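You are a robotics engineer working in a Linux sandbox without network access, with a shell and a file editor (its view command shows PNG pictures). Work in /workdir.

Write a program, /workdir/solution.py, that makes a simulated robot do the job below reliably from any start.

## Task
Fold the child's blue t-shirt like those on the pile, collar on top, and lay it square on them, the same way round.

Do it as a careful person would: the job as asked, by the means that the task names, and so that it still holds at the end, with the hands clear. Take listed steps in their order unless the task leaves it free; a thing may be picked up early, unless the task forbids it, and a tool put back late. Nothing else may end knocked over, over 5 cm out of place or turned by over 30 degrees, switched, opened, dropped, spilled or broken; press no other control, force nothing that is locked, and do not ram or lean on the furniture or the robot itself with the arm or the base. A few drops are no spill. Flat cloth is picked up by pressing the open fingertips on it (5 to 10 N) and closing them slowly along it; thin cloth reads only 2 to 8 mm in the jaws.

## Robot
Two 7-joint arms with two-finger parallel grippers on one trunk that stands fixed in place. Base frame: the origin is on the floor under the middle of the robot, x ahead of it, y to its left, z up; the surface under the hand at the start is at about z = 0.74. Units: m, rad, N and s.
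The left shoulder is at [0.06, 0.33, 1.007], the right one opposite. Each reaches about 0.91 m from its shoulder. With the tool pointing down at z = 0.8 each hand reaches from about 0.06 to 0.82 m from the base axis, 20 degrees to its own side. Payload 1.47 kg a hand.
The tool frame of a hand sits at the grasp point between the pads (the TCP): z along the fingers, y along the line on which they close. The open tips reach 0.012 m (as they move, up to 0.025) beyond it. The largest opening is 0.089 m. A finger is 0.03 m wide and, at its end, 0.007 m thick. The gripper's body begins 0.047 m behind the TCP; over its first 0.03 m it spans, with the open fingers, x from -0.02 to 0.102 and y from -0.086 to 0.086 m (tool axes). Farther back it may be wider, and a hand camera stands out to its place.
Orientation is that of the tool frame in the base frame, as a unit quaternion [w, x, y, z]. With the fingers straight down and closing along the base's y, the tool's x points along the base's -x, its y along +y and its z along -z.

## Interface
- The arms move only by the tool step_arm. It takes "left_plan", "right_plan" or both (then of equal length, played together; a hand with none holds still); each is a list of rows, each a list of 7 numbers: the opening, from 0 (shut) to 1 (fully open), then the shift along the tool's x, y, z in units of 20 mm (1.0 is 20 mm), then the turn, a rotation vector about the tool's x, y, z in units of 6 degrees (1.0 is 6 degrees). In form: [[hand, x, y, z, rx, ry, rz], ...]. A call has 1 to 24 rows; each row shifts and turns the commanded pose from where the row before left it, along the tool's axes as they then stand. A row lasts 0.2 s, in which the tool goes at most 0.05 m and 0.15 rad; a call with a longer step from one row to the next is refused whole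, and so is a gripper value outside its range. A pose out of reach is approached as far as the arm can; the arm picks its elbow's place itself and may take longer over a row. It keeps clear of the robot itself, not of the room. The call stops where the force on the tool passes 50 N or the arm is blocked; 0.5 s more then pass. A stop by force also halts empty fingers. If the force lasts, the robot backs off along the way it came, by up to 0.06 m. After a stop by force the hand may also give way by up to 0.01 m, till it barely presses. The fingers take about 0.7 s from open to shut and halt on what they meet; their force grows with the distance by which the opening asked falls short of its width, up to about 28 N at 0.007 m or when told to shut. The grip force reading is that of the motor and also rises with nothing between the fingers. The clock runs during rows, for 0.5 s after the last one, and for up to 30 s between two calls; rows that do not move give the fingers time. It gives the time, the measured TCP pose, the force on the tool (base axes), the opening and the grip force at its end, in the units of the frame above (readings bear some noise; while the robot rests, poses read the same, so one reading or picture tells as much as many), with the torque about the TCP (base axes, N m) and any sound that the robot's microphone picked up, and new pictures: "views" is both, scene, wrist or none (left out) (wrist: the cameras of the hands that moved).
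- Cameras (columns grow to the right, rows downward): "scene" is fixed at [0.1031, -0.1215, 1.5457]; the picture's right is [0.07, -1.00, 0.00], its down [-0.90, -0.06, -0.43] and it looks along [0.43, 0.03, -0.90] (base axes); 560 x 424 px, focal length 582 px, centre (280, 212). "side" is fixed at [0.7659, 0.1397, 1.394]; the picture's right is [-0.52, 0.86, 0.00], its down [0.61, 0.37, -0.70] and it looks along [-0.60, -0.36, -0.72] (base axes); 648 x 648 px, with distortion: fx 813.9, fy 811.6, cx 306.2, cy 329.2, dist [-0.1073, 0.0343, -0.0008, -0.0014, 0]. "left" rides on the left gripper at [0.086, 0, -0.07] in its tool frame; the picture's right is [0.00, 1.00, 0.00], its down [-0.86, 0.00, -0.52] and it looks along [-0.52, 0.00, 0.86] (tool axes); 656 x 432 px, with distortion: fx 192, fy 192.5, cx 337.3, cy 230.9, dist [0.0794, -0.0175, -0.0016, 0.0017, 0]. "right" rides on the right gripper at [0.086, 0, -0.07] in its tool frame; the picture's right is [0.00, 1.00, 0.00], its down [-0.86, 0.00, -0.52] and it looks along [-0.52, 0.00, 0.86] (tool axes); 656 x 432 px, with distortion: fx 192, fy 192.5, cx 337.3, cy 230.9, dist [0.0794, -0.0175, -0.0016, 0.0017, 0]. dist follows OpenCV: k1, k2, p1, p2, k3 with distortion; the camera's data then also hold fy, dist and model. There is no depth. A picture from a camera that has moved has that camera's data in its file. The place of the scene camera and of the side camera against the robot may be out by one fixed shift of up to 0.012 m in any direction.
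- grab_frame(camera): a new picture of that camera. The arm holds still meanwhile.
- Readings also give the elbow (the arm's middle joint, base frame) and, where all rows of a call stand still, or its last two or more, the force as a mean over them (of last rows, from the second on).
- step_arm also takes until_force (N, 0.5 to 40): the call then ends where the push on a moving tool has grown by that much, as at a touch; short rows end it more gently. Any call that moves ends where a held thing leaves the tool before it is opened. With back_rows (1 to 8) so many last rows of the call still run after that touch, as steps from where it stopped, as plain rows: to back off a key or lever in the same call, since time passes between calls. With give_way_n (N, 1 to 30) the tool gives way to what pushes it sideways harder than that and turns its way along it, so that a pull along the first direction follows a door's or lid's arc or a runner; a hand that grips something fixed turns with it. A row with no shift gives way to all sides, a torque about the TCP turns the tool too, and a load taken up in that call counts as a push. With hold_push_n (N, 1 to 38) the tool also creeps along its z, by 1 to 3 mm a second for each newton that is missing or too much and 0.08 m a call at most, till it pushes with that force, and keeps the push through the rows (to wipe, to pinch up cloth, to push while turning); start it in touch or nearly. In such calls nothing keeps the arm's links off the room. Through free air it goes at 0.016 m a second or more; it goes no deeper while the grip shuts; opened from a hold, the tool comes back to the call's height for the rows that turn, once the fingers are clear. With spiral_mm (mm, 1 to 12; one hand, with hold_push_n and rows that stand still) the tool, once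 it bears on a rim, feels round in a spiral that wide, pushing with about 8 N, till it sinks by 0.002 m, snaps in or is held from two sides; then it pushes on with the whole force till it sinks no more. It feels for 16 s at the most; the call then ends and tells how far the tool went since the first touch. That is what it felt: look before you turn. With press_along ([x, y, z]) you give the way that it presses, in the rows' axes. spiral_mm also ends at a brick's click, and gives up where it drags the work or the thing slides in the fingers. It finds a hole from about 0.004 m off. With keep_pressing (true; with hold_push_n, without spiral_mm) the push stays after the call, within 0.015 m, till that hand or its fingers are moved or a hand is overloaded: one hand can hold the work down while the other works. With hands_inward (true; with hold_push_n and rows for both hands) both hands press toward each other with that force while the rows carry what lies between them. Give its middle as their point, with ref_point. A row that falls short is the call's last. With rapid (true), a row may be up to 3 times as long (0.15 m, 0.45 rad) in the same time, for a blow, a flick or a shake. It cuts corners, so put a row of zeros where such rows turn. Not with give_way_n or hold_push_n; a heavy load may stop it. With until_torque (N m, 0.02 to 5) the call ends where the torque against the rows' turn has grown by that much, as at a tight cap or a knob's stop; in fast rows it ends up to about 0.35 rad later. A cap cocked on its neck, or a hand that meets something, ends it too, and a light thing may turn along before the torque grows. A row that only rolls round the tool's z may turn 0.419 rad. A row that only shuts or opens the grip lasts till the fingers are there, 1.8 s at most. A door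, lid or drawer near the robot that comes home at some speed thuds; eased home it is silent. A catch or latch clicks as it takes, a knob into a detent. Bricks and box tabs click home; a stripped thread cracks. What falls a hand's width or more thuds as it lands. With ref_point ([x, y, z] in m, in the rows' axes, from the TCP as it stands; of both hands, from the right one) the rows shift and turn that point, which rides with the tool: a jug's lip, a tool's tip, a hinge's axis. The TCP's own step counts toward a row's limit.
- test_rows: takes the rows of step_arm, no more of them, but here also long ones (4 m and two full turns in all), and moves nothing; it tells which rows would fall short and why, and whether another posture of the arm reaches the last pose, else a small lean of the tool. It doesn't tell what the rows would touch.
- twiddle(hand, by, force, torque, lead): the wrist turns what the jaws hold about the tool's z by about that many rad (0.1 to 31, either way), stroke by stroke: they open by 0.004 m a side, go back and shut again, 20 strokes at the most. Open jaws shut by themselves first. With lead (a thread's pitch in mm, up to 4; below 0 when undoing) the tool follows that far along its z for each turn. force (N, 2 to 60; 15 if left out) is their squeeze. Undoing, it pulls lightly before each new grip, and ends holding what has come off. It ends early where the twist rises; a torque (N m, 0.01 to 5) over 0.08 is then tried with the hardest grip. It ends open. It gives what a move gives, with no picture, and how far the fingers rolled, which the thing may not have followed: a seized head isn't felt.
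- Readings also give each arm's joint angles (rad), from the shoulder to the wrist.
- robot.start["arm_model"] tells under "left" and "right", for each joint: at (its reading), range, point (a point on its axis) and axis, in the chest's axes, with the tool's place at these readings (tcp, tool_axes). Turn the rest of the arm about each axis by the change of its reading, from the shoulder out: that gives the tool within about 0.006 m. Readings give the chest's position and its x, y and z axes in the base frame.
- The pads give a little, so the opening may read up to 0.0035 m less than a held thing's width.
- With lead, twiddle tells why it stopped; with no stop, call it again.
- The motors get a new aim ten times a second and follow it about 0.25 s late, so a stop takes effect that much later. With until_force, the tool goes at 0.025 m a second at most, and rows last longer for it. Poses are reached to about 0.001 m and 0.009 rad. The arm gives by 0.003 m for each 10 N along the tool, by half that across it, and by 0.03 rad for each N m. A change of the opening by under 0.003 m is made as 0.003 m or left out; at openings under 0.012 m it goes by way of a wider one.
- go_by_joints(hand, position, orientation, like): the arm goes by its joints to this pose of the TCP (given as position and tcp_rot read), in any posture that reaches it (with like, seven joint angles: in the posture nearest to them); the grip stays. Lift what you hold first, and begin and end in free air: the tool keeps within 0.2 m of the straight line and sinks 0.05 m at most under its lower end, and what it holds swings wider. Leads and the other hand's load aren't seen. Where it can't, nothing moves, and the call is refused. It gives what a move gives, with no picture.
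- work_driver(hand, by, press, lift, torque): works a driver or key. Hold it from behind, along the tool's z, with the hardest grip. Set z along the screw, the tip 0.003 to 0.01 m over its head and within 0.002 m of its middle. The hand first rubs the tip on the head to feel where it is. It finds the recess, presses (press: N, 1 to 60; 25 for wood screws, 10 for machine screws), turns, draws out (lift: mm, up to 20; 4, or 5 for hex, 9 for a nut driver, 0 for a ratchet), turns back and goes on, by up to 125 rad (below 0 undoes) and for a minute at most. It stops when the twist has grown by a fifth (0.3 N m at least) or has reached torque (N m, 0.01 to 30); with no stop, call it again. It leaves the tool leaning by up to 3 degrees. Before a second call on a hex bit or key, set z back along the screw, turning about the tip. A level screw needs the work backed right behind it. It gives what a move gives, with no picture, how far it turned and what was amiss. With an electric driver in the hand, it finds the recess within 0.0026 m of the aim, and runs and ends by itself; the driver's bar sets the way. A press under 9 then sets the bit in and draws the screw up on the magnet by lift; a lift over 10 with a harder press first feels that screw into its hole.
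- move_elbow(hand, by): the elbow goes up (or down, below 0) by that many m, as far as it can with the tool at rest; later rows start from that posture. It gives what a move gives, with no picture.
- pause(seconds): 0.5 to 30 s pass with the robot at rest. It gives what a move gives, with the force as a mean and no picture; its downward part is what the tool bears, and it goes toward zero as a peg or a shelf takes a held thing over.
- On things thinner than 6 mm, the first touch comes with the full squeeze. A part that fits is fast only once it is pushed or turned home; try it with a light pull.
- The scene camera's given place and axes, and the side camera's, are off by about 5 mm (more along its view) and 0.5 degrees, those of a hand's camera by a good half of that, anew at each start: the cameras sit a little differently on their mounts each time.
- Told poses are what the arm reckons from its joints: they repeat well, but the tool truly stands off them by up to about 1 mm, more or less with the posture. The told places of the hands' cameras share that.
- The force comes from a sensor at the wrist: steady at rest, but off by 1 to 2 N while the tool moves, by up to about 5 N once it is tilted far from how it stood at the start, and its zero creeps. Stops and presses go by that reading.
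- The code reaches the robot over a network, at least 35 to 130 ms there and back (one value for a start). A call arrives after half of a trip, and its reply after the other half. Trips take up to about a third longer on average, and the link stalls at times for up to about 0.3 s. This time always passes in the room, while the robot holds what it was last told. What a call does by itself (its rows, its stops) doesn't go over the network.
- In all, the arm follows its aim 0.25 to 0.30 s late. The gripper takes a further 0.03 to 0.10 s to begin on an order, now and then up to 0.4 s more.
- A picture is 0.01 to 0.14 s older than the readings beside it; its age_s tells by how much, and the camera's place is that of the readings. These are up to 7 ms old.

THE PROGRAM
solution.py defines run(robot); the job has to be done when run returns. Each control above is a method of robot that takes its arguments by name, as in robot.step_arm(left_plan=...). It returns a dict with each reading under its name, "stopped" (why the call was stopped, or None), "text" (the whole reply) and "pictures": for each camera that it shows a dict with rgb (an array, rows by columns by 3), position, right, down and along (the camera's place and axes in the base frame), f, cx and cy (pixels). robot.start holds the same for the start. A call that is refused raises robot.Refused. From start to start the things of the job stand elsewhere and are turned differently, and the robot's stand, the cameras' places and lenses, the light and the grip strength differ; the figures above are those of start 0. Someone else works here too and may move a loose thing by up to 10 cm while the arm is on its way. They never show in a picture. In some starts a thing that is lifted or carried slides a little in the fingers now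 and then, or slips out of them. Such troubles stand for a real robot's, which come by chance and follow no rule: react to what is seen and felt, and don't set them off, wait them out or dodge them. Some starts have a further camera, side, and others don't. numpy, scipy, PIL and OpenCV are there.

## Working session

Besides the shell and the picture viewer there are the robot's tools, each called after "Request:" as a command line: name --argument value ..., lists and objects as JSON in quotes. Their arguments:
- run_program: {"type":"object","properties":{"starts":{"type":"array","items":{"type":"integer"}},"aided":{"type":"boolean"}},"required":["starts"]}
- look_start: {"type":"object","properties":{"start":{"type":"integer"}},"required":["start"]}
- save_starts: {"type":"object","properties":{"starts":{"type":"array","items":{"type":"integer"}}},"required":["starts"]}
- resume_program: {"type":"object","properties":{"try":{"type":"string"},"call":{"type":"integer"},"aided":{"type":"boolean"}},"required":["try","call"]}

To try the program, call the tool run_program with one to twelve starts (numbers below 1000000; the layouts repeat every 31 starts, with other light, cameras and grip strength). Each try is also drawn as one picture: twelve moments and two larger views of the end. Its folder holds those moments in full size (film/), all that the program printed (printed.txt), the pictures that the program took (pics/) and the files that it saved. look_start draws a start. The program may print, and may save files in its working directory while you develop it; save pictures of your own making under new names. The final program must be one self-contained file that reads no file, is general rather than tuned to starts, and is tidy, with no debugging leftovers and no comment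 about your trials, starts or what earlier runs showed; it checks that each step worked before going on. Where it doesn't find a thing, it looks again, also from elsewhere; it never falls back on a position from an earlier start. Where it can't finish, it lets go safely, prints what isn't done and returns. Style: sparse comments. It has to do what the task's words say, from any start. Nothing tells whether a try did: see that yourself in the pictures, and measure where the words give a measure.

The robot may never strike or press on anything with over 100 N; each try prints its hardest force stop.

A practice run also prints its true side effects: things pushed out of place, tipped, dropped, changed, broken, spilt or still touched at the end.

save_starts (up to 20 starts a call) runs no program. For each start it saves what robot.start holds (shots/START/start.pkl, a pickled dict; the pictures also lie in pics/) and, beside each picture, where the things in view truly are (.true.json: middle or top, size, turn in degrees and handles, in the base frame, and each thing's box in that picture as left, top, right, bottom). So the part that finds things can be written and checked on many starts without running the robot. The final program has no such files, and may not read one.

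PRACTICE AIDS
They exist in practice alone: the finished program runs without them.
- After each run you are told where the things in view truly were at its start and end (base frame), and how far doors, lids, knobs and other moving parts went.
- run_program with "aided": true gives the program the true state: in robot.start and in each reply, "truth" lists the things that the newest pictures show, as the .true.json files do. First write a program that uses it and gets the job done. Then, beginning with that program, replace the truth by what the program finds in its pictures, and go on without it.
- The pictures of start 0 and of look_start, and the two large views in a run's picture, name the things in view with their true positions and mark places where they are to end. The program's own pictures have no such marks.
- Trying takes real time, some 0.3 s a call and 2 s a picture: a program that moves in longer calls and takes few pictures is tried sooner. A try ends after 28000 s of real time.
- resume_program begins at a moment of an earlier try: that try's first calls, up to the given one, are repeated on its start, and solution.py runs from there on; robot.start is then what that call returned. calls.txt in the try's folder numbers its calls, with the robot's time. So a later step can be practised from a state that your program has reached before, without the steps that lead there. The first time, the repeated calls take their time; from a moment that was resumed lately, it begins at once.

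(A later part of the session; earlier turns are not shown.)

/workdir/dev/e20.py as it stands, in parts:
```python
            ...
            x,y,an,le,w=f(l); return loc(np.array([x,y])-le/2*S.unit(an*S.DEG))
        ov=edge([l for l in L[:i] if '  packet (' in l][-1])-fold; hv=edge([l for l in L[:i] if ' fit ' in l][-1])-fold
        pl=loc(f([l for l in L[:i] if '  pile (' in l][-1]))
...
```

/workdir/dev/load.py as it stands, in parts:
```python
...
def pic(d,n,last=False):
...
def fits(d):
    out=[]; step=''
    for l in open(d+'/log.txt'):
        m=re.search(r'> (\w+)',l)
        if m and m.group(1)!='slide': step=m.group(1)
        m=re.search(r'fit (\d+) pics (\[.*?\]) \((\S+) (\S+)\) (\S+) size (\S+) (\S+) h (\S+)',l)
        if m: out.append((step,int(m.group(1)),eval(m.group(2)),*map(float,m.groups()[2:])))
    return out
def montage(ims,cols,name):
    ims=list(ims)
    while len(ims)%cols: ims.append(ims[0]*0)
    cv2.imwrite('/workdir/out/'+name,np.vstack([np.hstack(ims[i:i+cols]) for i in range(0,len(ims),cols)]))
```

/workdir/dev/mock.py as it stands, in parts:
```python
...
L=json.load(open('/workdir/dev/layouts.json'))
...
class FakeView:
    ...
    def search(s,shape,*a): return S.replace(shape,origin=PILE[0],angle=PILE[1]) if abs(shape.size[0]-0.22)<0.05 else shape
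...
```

Request:
run_program --starts '[124,125,126,127,128,129,130,132,133,134,135,143]' --aided true

```text
start 124: the program ran to its end; ended at 141 s after 101 calls; force stops 0; side effects: none; picture: runs/067_start124/film.png
truly, at the start (base frame, m): small blue t-shirt middle [0.481, -0.068, 0.742], its own corners (two of the hem, then the upper outer ends) [[0.235, -0.212, 0.742], [0.266, 0.119, 0.742], [0.619, 0.172, 0.743], [0.572, -0.33, 0.743]], the middle of its top edge [0.683, -0.087, 0.742], 100% lying open; folded blue t-shirt middle [0.36, -0.483, 0.771], turned -100.0 degrees; folded blue t-shirt middle [0.37, -0.486, 0.75], turned -103.0 degrees
truly, at the end (base frame, m): small blue t-shirt middle [0.478, -0.061, 0.743], its own corners (two of the hem, then the upper outer ends) [[0.237, -0.2, 0.742], [0.265, 0.118, 0.742], [0.62, 0.169, 0.742], [0.541, -0.146, 0.758]], the middle of its top edge [0.677, -0.092, 0.742], 96% lying open; folded blue t-shirt middle [0.36, -0.483, 0.771], turned -100.0 degrees; folded blue t-shirt middle [0.37, -0.486, 0.75], turned -103.0 degrees
inject 0 fold_side 2 right 4
Looking again: a pinch holds too little cloth
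Looking again: the shirt does not lie as it should
Looking again: the shirt does not lie as it should
Looking again: the shirt does not lie as it should
Looking again: the shirt does not lie as it should
Looking again: the shirt does not lie as it should
Looking again: the shirt does not lie as it should
Looking again: the shirt does not lie as it should
Not done: folding the shirt

start 125: the program ran to its end; ended at 182 s after 116 calls; force stops 0; side effects: none; picture: runs/067_start125/film.png
truly, at the start (base frame, m): small blue t-shirt middle [0.465, 0.03, 0.742], its own corners (two of the hem, then the upper outer ends) [[0.239, -0.143, 0.742], [0.228, 0.189, 0.742], [0.572, 0.286, 0.743], [0.587, -0.218, 0.743]], the middle of its top edge [0.668, 0.037, 0.742], 100% lying open; folded blue t-shirt middle [0.468, -0.451, 0.771], turned -57.0 degrees; folded blue t-shirt middle [0.473, -0.445, 0.75], turned -59.0 degrees
truly, at the end (base frame, m): small blue t-shirt middle [0.463, -0.456, 0.795], its own corners (two of the hem, then the upper outer ends) [[0.528, -0.387, 0.791], [0.539, -0.471, 0.79], [0.464, -0.383, 0.791], [0.51, -0.481, 0.8]], the middle of its top edge [0.566, -0.407, 0.783], 25% lying open; folded blue t-shirt middle [0.468, -0.451, 0.771], turned -57.0 degrees; folded blue t-shirt middle [0.473, -0.445, 0.75], turned -59.0 degrees; wash basket middle [0.62, 0.56, 0.782], turned -90.0 degrees
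inject 1 fold_side 4 right 4
Looking again: a pinch holds too little cloth

start 126: the program ran to its end; ended at 169 s after 126 calls; force stops 0; side effects: none; picture: runs/067_start126/film.png
truly, at the start (base frame, m): small blue t-shirt middle [0.477, 0.035, 0.742], its own corners (two of the hem, then the upper outer ends) [[0.265, -0.155, 0.742], [0.229, 0.176, 0.742], [0.564, 0.298, 0.743], [0.618, -0.204, 0.743]], the middle of its top edge [0.679, 0.056, 0.742], 100% lying open; folded blue t-shirt middle [0.496, -0.427, 0.771], turned -56.0 degrees; folded blue t-shirt middle [0.501, -0.421, 0.75], turned -59.0 degrees
truly, at the end (base frame, m): small blue t-shirt middle [0.514, -0.007, 0.749], its own corners (two of the hem, then the upper outer ends) [[0.299, -0.038, 0.756], [0.302, 0.028, 0.758], [0.494, -0.011, 0.747], [0.623, 0.028, 0.761]], the middle of its top edge [0.662, -0.019, 0.763], 47% lying open; folded blue t-shirt middle [0.496, -0.427, 0.771], turned -56.0 degrees; folded blue t-shirt middle [0.501, -0.421, 0.75], turned -59.0 degrees
inject 2 fold_across 2 left 4
Looking again: a pinch holds too little cloth
Looking again: the shirt does not lie as it should
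Looking again: the shirt does not lie as it should
Looking again: the shirt does not lie as it should
Looking again: the shirt does not lie as it should
Looking again: the shirt does not lie as it should
Not done: folding the shirt

start 127: the program ran to its end; ended at 182 s after 109 calls; force stops 0; side effects: none; picture: runs/067_start127/film.png
truly, at the start (base frame, m): small blue t-shirt middle [0.507, 0.058, 0.742], its own corners (two of the hem, then the upper outer ends) [[0.247, -0.06, 0.742], [0.312, 0.267, 0.742], [0.669, 0.283, 0.743], [0.57, -0.212, 0.743]], the middle of its top edge [0.706, 0.018, 0.742], 100% lying open; folded blue t-shirt middle [0.394, -0.376, 0.771], turned -79.0 degrees; folded blue t-shirt middle [0.404, -0.364, 0.75], turned -81.0 degrees
truly, at the end (base frame, m): small blue t-shirt middle [0.395, -0.386, 0.795], its own corners (two of the hem, then the upper outer ends) [[0.484, -0.317, 0.798], [0.491, -0.398, 0.794], [0.44, -0.38, 0.789], [0.357, -0.418, 0.791]], the middle of its top edge [0.461, -0.4, 0.822], 26% lying open; folded blue t-shirt middle [0.394, -0.376, 0.771], turned -79.0 degrees; folded blue t-shirt middle [0.404, -0.364, 0.75], turned -81.0 degrees; wash basket middle [0.62, 0.56, 0.782], turned -90.0 degrees
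inject 3 fold_across 3 right 3

start 128: the program ran to its end; ended at 272 s after 160 calls; force stops 0; side effects: tee pile was pushed out of place; picture: runs/067_start128/film.png
truly, at the start (base frame, m): small blue t-shirt middle [0.466, -0.029, 0.742], its own corners (two of the hem, then the upper outer ends) [[0.232, -0.191, 0.742], [0.237, 0.141, 0.742], [0.585, 0.221, 0.743], [0.577, -0.283, 0.743]], the middle of its top edge [0.669, -0.032, 0.742], 100% lying open; folded blue t-shirt middle [0.432, -0.464, 0.771], turned -86.0 degrees; folded blue t-shirt middle [0.445, -0.458, 0.75], turned -89.0 degrees
truly, at the end (base frame, m): small blue t-shirt middle [0.682, -0.446, 0.762], its own corners (two of the hem, then the upper outer ends) [[0.757, -0.413, 0.749], [0.749, -0.476, 0.749], [0.715, -0.408, 0.756], [0.701, -0.495, 0.753]], the middle of its top edge [0.79, -0.452, 0.742], 24% lying open; folded blue t-shirt middle [0.53, -0.465, 0.771], turned -84.0 degrees; folded blue t-shirt middle [0.519, -0.457, 0.75], turned -86.0 degrees; wash basket middle [0.62, 0.51, 0.782], turned -90.0 degrees
inject 4 draw_onto_pile 1 right 6
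Looking again: a pinch holds too little cloth
Looking again: a pinch holds too little cloth
Looking again: a pinch holds too little cloth
Looking again: a pinch holds too little cloth
Looking again: a pinch holds too little cloth
Looking again: a pinch holds too little cloth
Looking again: a pinch holds too little cloth
Not done: laying it square on the pile

start 129: the program ran to its end; ended at 276 s after 158 calls; force stops 1, the hardest at 50 N; side effects: tee pile was pushed out of place; picture: runs/067_start129/film.png
truly, at the start (base frame, m): small blue t-shirt middle [0.452, 0.011, 0.742], its own corners (two of the hem, then the upper outer ends) [[0.226, -0.162, 0.742], [0.215, 0.17, 0.742], [0.559, 0.267, 0.743], [0.575, -0.237, 0.743]], the middle of its top edge [0.655, 0.018, 0.742], 100% lying open; folded blue t-shirt middle [0.434, -0.423, 0.771], turned -72.0 degrees; folded blue t-shirt middle [0.443, -0.413, 0.75], turned -74.0 degrees
truly, at the end (base frame, m): small blue t-shirt middle [0.604, -0.373, 0.786], its own corners (two of the hem, then the upper outer ends) [[0.658, -0.31, 0.746], [0.68, -0.39, 0.745], [0.634, -0.318, 0.785], [0.647, -0.417, 0.796]], the middle of its top edge [0.693, -0.344, 0.742], 25% lying open; folded blue t-shirt middle [0.532, -0.4, 0.771], turned -69.0 degrees; folded blue t-shirt middle [0.539, -0.391, 0.75], turned -72.0 degrees
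inject 5 draw_onto_pile 2 right 4
Looking again: a pinch holds too little cloth
Looking again: a pinch holds too little cloth
Looking again: a pinch holds too little cloth
Looking again: a pinch holds too little cloth
Looking again: the move was stopped (stopped in row 8 (right hand): the force on the tool passed its limit at 50 N (the readings are from after the stop); the commanded pose is now the measured one)
Looking again: a pinch holds too little cloth
Looking again: a pinch holds too little cloth
Not done: laying it square on the pile

start 130: the program ran to its end; ended at 207 s after 126 calls; force stops 0; side effects: none; picture: runs/067_start130/film.png
truly, at the start (base frame, m): small blue t-shirt middle [0.501, 0.053, 0.742], its own corners (two of the hem, then the upper outer ends) [[0.255, -0.091, 0.742], [0.286, 0.24, 0.742], [0.639, 0.293, 0.743], [0.591, -0.21, 0.743]], the middle of its top edge [0.703, 0.033, 0.742], 100% lying open; folded blue t-shirt middle [0.417, -0.432, 0.771], turned -79.0 degrees; folded blue t-shirt middle [0.428, -0.42, 0.75], turned -82.0 degrees
truly, at the end (base frame, m): small blue t-shirt middle [0.421, -0.431, 0.793], its own corners (two of the hem, then the upper outer ends) [[0.5, -0.376, 0.794], [0.513, -0.453, 0.79], [0.451, -0.381, 0.798], [0.462, -0.473, 0.796]], the middle of its top edge [0.533, -0.403, 0.778], 28% lying open; folded blue t-shirt middle [0.417, -0.432, 0.771], turned -79.0 degrees; folded blue t-shirt middle [0.428, -0.42, 0.75], turned -82.0 degrees; wash basket middle [0.62, 0.56, 0.782], turned -90.0 degrees
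inject 6 fold_side 1 right 1
Looking again: a pinch holds too little cloth

start 132: the program ran to its end; ended at 174 s after 108 calls; force stops 0; side effects: none; picture: runs/067_start132/film.png
truly, at the start (base frame, m): small blue t-shirt middle [0.49, 0.008, 0.742], its own corners (two of the hem, then the upper outer ends) [[0.265, -0.167, 0.742], [0.252, 0.165, 0.742], [0.595, 0.265, 0.743], [0.615, -0.239, 0.743]], the middle of its top edge [0.693, 0.017, 0.742], 100% lying open; folded blue t-shirt middle [0.37, -0.38, 0.771], turned -87.0 degrees; folded blue t-shirt middle [0.381, -0.375, 0.75], turned -90.0 degrees
truly, at the end (base frame, m): small blue t-shirt middle [0.364, -0.376, 0.794], its own corners (two of the hem, then the upper outer ends) [[0.457, -0.344, 0.793], [0.45, -0.391, 0.791], [0.409, -0.328, 0.796], [0.39, -0.427, 0.795]], the middle of its top edge [0.474, -0.366, 0.786], 26% lying open; folded blue t-shirt middle [0.37, -0.38, 0.771], turned -87.0 degrees; folded blue t-shirt middle [0.381, -0.375, 0.75], turned -90.0 degrees; wash basket middle [0.62, 0.56, 0.782], turned -90.0 degrees
inject 8 fold_across 1 left 1

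start 133: the program ran to its end; ended at 172 s after 129 calls; force stops 0; side effects: none; picture: runs/067_start133/film.png
truly, at the start (base frame, m): small blue t-shirt middle [0.487, 0.095, 0.742], its own corners (two of the hem, then the upper outer ends) [[0.277, -0.098, 0.742], [0.237, 0.233, 0.742], [0.571, 0.359, 0.743], [0.631, -0.142, 0.743]], the middle of its top edge [0.688, 0.119, 0.742], 100% lying open; folded blue t-shirt middle [0.457, -0.383, 0.771], turned -94.0 degrees; folded blue t-shirt middle [0.467, -0.384, 0.75], turned -97.0 degrees
truly, at the end (base frame, m): small blue t-shirt middle [0.5, -0.018, 0.749], its own corners (two of the hem, then the upper outer ends) [[0.302, -0.034, 0.755], [0.305, 0.042, 0.755], [0.408, -0.076, 0.754], [0.587, -0.023, 0.758]], the middle of its top edge [0.653, -0.041, 0.767], 43% lying open; folded blue t-shirt middle [0.457, -0.383, 0.771], turned -94.0 degrees; folded blue t-shirt middle [0.467, -0.384, 0.75], turned -97.0 degrees
inject 9 fold_across 3 left 7
Looking again: a pinch holds too little cloth
Looking again: the shirt does not lie as it should
Looking again: the shirt does not lie as it should
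Looking again: the shirt does not lie as it should
Looking again: the shirt does not lie as it should
Looking again: the shirt does not lie as it should
Not done: folding the shirt

start 134: the program ran to its end; ended at 158 s after 99 calls; force stops 0; side effects: none; picture: runs/067_start134/film.png
truly, at the start (base frame, m): small blue t-shirt middle [0.489, 0.054, 0.742], its own corners (two of the hem, then the upper outer ends) [[0.234, -0.074, 0.742], [0.286, 0.255, 0.742], [0.642, 0.286, 0.743], [0.563, -0.213, 0.743]], the middle of its top edge [0.689, 0.023, 0.742], 100% lying open; folded blue t-shirt middle [0.454, -0.426, 0.771], turned -115.0 degrees; folded blue t-shirt middle [0.463, -0.422, 0.75], turned -118.0 degrees; wash basket middle [0.62, 0.56, 0.782], turned -90.0 degrees
truly, at the end (base frame, m): small blue t-shirt middle [0.448, -0.426, 0.794], its own corners (two of the hem, then the upper outer ends) [[0.551, -0.43, 0.791], [0.515, -0.495, 0.79], [0.494, -0.407, 0.797], [0.444, -0.475, 0.797]], the middle of its top edge [0.55, -0.473, 0.783], 27% lying open; folded blue t-shirt middle [0.454, -0.426, 0.771], turned -115.0 degrees; folded blue t-shirt middle [0.463, -0.422, 0.75], turned -118.0 degrees; wash basket middle [0.62, 0.56, 0.782], turned -90.0 degrees
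inject 10 draw_onto_pile 1 right 2

start 135: the program ran to its end; ended at 174 s after 109 calls; force stops 0; side effects: none; picture: runs/067_start135/film.png
truly, at the start (base frame, m): small blue t-shirt middle [0.481, 0.039, 0.742], its own corners (two of the hem, then the upper outer ends) [[0.278, -0.161, 0.742], [0.227, 0.168, 0.742], [0.556, 0.306, 0.743], [0.633, -0.193, 0.743]], the middle of its top edge [0.681, 0.07, 0.742], 100% lying open; folded blue t-shirt middle [0.387, -0.364, 0.771], turned -80.0 degrees; folded blue t-shirt middle [0.398, -0.353, 0.75], turned -83.0 degrees
truly, at the end (base frame, m): small blue t-shirt middle [0.384, -0.365, 0.793], its own corners (two of the hem, then the upper outer ends) [[0.47, -0.324, 0.797], [0.473, -0.388, 0.789], [0.43, -0.317, 0.798], [0.408, -0.408, 0.796]], the middle of its top edge [0.495, -0.346, 0.785], 27% lying open; folded blue t-shirt middle [0.387, -0.364, 0.771], turned -80.0 degrees; folded blue t-shirt middle [0.398, -0.353, 0.75], turned -83.0 degrees; wash basket middle [0.62, 0.56, 0.782], turned -90.0 degrees
inject 11 draw_onto_pile 2 right 7

start 143: the program ran to its end; ended at 182 s after 110 calls; force stops 0; side effects: none; picture: runs/067_start143/film.png
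truly, at the start (base frame, m): small blue t-shirt middle [0.507, 0.056, 0.742], its own corners (two of the hem, then the upper outer ends) [[0.249, -0.065, 0.742], [0.31, 0.262, 0.742], [0.666, 0.283, 0.743], [0.574, -0.213, 0.743]], the middle of its top edge [0.706, 0.019, 0.742], 100% lying open; folded blue t-shirt middle [0.42, -0.441, 0.771], turned -100.0 degrees; folded blue t-shirt middle [0.43, -0.443, 0.75], turned -103.0 degrees
truly, at the end (base frame, m): small blue t-shirt middle [0.421, -0.446, 0.793], its own corners (two of the hem, then the upper outer ends) [[0.513, -0.417, 0.79], [0.498, -0.495, 0.79], [0.464, -0.412, 0.789], [0.451, -0.497, 0.798]], the middle of its top edge [0.535, -0.465, 0.781], 28% lying open; folded blue t-shirt middle [0.42, -0.441, 0.771], turned -100.0 degrees; folded blue t-shirt middle [0.43, -0.443, 0.75], turned -103.0 degrees; wash basket middle [0.62, 0.56, 0.782], turned -90.0 degrees
inject 19 fold_side 4 left 7
```

```bash
cd /workdir; sed -i 's/def __init__(s,pics,h)/def __init__(s,pics,h,sl=0)/; s/def __init__(s, *p, *h)/def __init__(s,p,h,sl=0)/' dev/mock.py; grep -n -A3 'class FakeView' dev/mock.py; cd dev; python - <<'E'
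from load import *
ims=[]
for s in (124,125,126,127,128,129,133,132):
    d=f'/workdir/runs/067_start{s}'; L=open(d+'/log.txt').read().split('\n')
    i=[i for i,l in enumerate(L) if 'INJECT' in l][0]
    print(s); print('\n'.join(l[:170] for l in L[i:i+(22 if s in (128,129) else 7)] if ' T own' not in l))
    j=[k for k,l in enumerate(L) if k>i and ('> let_go' in l or 'packet (' in l)][0]
    f=[l for l in L[j-2 if 'packet' in L[j] else j:] if ' fit ' in l]
    n=eval(re.search(r'pics (\[.*?\])',f[0]).group(1))[-1]
    im=pic(d,n)['rgb'][...,::-1].copy(); im=np.uint8(255*(im/255.)**0.8); cv2.putText(im,str(s),(5,25),0,1,(0,0,255),2); ims.append(im)
montage(ims,2,'m.png')
E
```

```text
32:class FakeView:
33-    def __init__(s,p,h,sl=0): pass
34-    def search(s,shape,*a): return S.replace(shape,origin=PILE[0],angle=PILE[1]) if abs(shape.size[0]-0.22)<0.05 else shape
35-    def fit(s,shape,*a,**k): return shape
124
  34.7 INJECT 10 4
  37.0       call 24 l tip [0.261, -0.148, 0.789] F [0.0, 0.1, -0.3] w 0.0045 j3 0.7 r tip [0.585, -0.179, 0.853] F [0.3, 0.3, 0.2] w 0.0039 j3 0.1 
  41.0       call 26 l tip [0.266, -0.106, 0.752] F [0.2, -0.4, 0.5] w 0.0045 j3 0.7 r tip [0.597, -0.058, 0.751] F [0.0, 0.2, -0.4] w 0.0129 j3 0.1 
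  42.3       call 27 r tip [0.597, -0.058, 0.752] F [0.1, 0.1, 0.0] w 0.0000 j3 0.1 
  42.3 !! fold_side a pinch holds too little cloth
  42.3 ['left_joint angles: [0.482, 0.445, 0.649, 2.176, -0.436, 0.651, 1.337]', 'right_joint angles: [0.386, 0.682, 0.099, 1.644, -0.084, 0.824, 0.794]']
  42.3 > let_go
125
  57.6 INJECT 10 4
  59.1       call 40 l tip [0.574, 0.138, 0.855] F [0.3, 0.5, 0.4] w 0.0024 j3 0.3 r tip [0.249, 0.122, 0.79] F [0.7, 0.1, -0.2] w 0.0035 j3 0.8 
  62.1       call 42 l tip [0.578, 0.013, 0.753] F [0.5, -0.2, 0.0] w 0.0024 j3 0.2 r tip [0.249, 0.079, 0.752] F [-0.8, 0.2, 0.3] w 0.0136 j3 0.8 
  63.4       call 43 r tip [0.25, 0.078, 0.752] F [-0.3, -0.3, 0.1] w 0.0000 j3 0.8 
  63.4 !! fold_side a pinch holds too little cloth
  63.4 ['left_joint angles: [0.374, 0.698, 0.213, 1.632, -0.19, 0.826, 0.866]', 'right_joint angles: [0.358, 0.382, 0.761, 2.3, -0.473, 0.611, 1.449]']
  63.4 > let_go
126
  97.3 INJECT 10 4
  98.8       call 66 l tip [0.631, 0.071, 0.845] F [0.0, -0.7, 0.1] w 0.0031 j3 0.4 r tip [0.629, -0.064, 0.843] F [0.7, 1.5, -0.2] w 0.0039 j3 0.3 
 102.1       call 68 l tip [0.502, 0.07, 0.951] F [0.0, -0.5, 0.1] w 0.0133 j3 0.5 r tip [0.502, -0.064, 0.946] F [0.8, 1.6, -0.2] w 0.0039 j3 0.4 
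 103.2       call 69 l tip [0.502, 0.07, 0.951] F [-0.1, -0.6, 0.0] w 0.0000 j3 0.5 
 103.2 !! fold_across a pinch holds too little cloth
 103.2 ['left_joint angles: [0.026, 0.532, 0.543, 1.367, -0.007, 1.641, 2.124]', 'right_joint angles: [0.173, 0.508, 0.351, 1.367, 0.073, 1.63, 2.068]']
 103.2 > let_go
127
 106.0 INJECT 12 3
 108.0       call 68 l tip [0.429, 0.063, 0.904] F [0.3, -0.2, -0.2] w 0.0065 j3 0.5 r tip [0.43, -0.075, 0.904] F [0.4, 0.9, 0.4] w 0.0036 j3 0.4 
 111.7       call 70 l tip [0.301, 0.062, 0.758] F [1.0, 0.3, 0.2] w 0.0068 j3 0.7 r tip [0.3, -0.075, 0.756] F [0.8, 0.6, 0.2] w 0.0136 j3 0.7 
 113.2       call 71 r tip [0.301, -0.075, 0.756] F [0.9, 0.7, 0.1] w 0.0015 j3 0.7 
 126.0    fit 22 pics [30] (0.396 -0.375) 11.4 size 0.218 0.180 h 0.771 mis [0.073, 0.006, 0.0] 
 126.0   pile (0.396 -0.375) 11.4 size 0.218 0.180 h 0.771
128
 146.9 INJECT 9 6
 148.8       call 89 r tip [0.555, -0.456, 0.836] F [-0.2, 0.0, -1.0] w 0.0041 j3 -1.4 
 152.3       call 92 r tip [0.506, -0.459, 0.851] F [-0.4, 0.0, -0.6] w 0.0000 j3 -1.8 
 152.3 !! draw_onto_pile a pinch holds too little cloth
 152.3 ['left_joint angles: [0.817, -0.497, -0.604, 2.253, -0.279, 1.321, 0.351]', 'right_joint angles: [1.499, 0.384, -1.799, 2.541, 1.332, 0.539, 0.127]']
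 152.3 > let_go
 159.0    fit 27 pics [34] (0.430 -0.464) 4.3 size 0.218 0.180 h 0.795 mis [0.437, 0.315, 0.156] NO MATCH
 159.0    overhang 0.048 0.001
 162.5 > draw_onto_pile
 165.3       call 99 r tip [0.384, -0.467, 0.785] F [0.0, 0.1, -0.4] w 0.0496 j3 -1.8 
 166.7       call 100 r tip [0.386, -0.467, 0.78] F [-1.3, 1.2, 4.5] w 0.0500 j3 -1.7 
 168.1       call 101 r tip [0.386, -0.467, 0.778] F [-3.1, 1.7, 7.8] w 0.0503 j3 -1.7 
 170.5       call 102 r tip [0.408, -0.464, 0.777] F [-2.6, 0.9, 4.0] w 0.0000 j3 -1.6 
 170.5 !! draw_onto_pile a pinch holds too little cloth
 170.5 ['left_joint angles: [0.817, -0.497, -0.602, 2.253, -0.279, 1.321, 0.349]', 'right_joint angles: [1.318, 0.634, -1.625, 2.634, 1.183, 0.757, 0.241]']
 170.5 > let_go
 177.1      P [0.43, -0.466, 0.771] 5.0
 177.1    fit 28 pics [35] (0.430 -0.464) 4.3 size 0.218 0.180 h 0.795 mis [0.415, 0.294, 0.149] NO MATCH
 177.1    overhang 0.046 0.004
 180.5 > draw_onto_pile
129
 157.1 INJECT 10 4
 158.9       call 89 r tip [0.431, -0.426, 0.849] F [0.9, -0.1, -0.3] w 0.0046 j3 -2.2 
 163.4       call 92 r tip [0.368, -0.447, 0.799] F [0.8, -0.3, 0.2] w 0.0000 j3 -2.3 
 163.4 !! draw_onto_pile a pinch holds too little cloth
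 163.4 ['left_joint angles: [0.761, -0.476, -0.555, 2.248, -0.257, 1.321, 0.332]', 'right_joint angles: [1.768, 0.483, -2.251, 2.88, 1.36, 0.763, -0.377]']
 163.4 > let_go
 169.5    fit 27 pics [35] (0.439 -0.420) 18.7 size 0.218 0.180 h 0.795 mis [0.4, 0.266, 0.154] NO MATCH
 169.5    overhang 0.036 0.007
 172.7 > draw_onto_pile
 175.7       call 99 r tip [0.385, -0.439, 0.789] F [0.0, -0.2, 0.7] w 0.0500 j3 -1.8 
 177.2       call 100 r tip [0.386, -0.438, 0.781] F [-0.2, -0.1, 4.1] w 0.0500 j3 -1.8 
 178.7       call 101 r tip [0.386, -0.439, 0.779] F [-2.3, 0.6, 8.3] w 0.0508 j3 -1.8 
 181.2       call 102 r tip [0.408, -0.432, 0.782] F [-3.8, -0.4, 9.7] w 0.0000 j3 -1.7 
 181.2 !! draw_onto_pile a pinch holds too little cloth
 181.2 ['left_joint angles: [0.761, -0.475, -0.555, 2.248, -0.257, 1.321, 0.332]', 'right_joint angles: [1.468, 0.574, -1.709, 2.667, 1.122, 0.745, 0.093]']
 181.2 > let_go
 187.7      P [0.44, -0.422, 0.771] 19.0
 187.7    fit 28 pics [36] (0.439 -0.420) 18.7 size 0.218 0.180 h 0.795 mis [0.407, 0.31, 0.209] NO MATCH
 187.7    overhang 0.038 0.008
 191.1 > draw_onto_pile
133
  98.1 INJECT 12 7
 100.7       call 69 l tip [0.35, 0.07, 0.824] F [-0.4, -0.4, 0.6] w 0.0037 j3 0.6 r tip [0.346, -0.061, 0.825] F [-0.2, 0.3, 0.1] w 0.0037 j3 0.3 
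 103.5       call 71 l tip [0.303, 0.07, 0.757] F [0.2, 0.0, 1.2] w 0.0136 j3 0.8 r tip [0.298, -0.06, 0.756] F [0.0, 0.0, 2.5] w 0.0037 j3 0.5 
 104.9       call 72 l tip [0.303, 0.071, 0.756] F [0.3, 0.0, 0.4] w 0.0000 j3 0.8 
 104.9 !! fold_across a pinch holds too little cloth
 104.9 ['left_joint angles: [0.002, -0.068, 0.845, 2.805, -0.215, 0.229, 2.615]', 'right_joint angles: [0.354, -0.033, 0.499, 2.777, -0.363, 0.255, 2.782]']
 104.9 > let_go
132
  97.1 INJECT 3 1
  98.4       call 65 l tip [0.617, 0.064, 0.755] F [0.1, -1.0, 0.3] w 0.0060 j3 0.5 r tip [0.62, -0.068, 0.754] F [-0.4, 1.0, -0.6] w 0.0044 j3 0.3 
 100.7       call 67 l tip [0.692, 0.065, 0.754] F [0.1, -0.4, 0.2] w 0.0133 j3 0.4 r tip [0.695, -0.068, 0.753] F [-0.1, 0.5, -0.2] w 0.0044 j3 0.3 
 102.0       call 68 l tip [0.692, 0.065, 0.755] F [-0.4, -0.8, 1.2] w 0.0053 j3 0.4 
 104.7       call 69 l tip [0.503, 0.063, 0.945] F [0.7, -0.3, 0.6] w 0.0048 j3 0.6 r tip [0.504, -0.069, 0.95] F [0.6, 0.5, -1.1] w 0.0044 j3 0.4 
 104.7    fit 21 pics [28, 29] (0.303 -0.021) 2.0 size 0.440 0.175 h 0.742 mis [0.088, 0.003, 0.0] 
 108.2       call 72 l tip [0.311, 0.045, 0.756] F [-1.0, -0.9, 3.5] w 0.0053 j3 0.7 r tip [0.321, -0.086, 0.757] F [0.4, 0.0, 1.3] w 0.0041 j3 0.6 
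```

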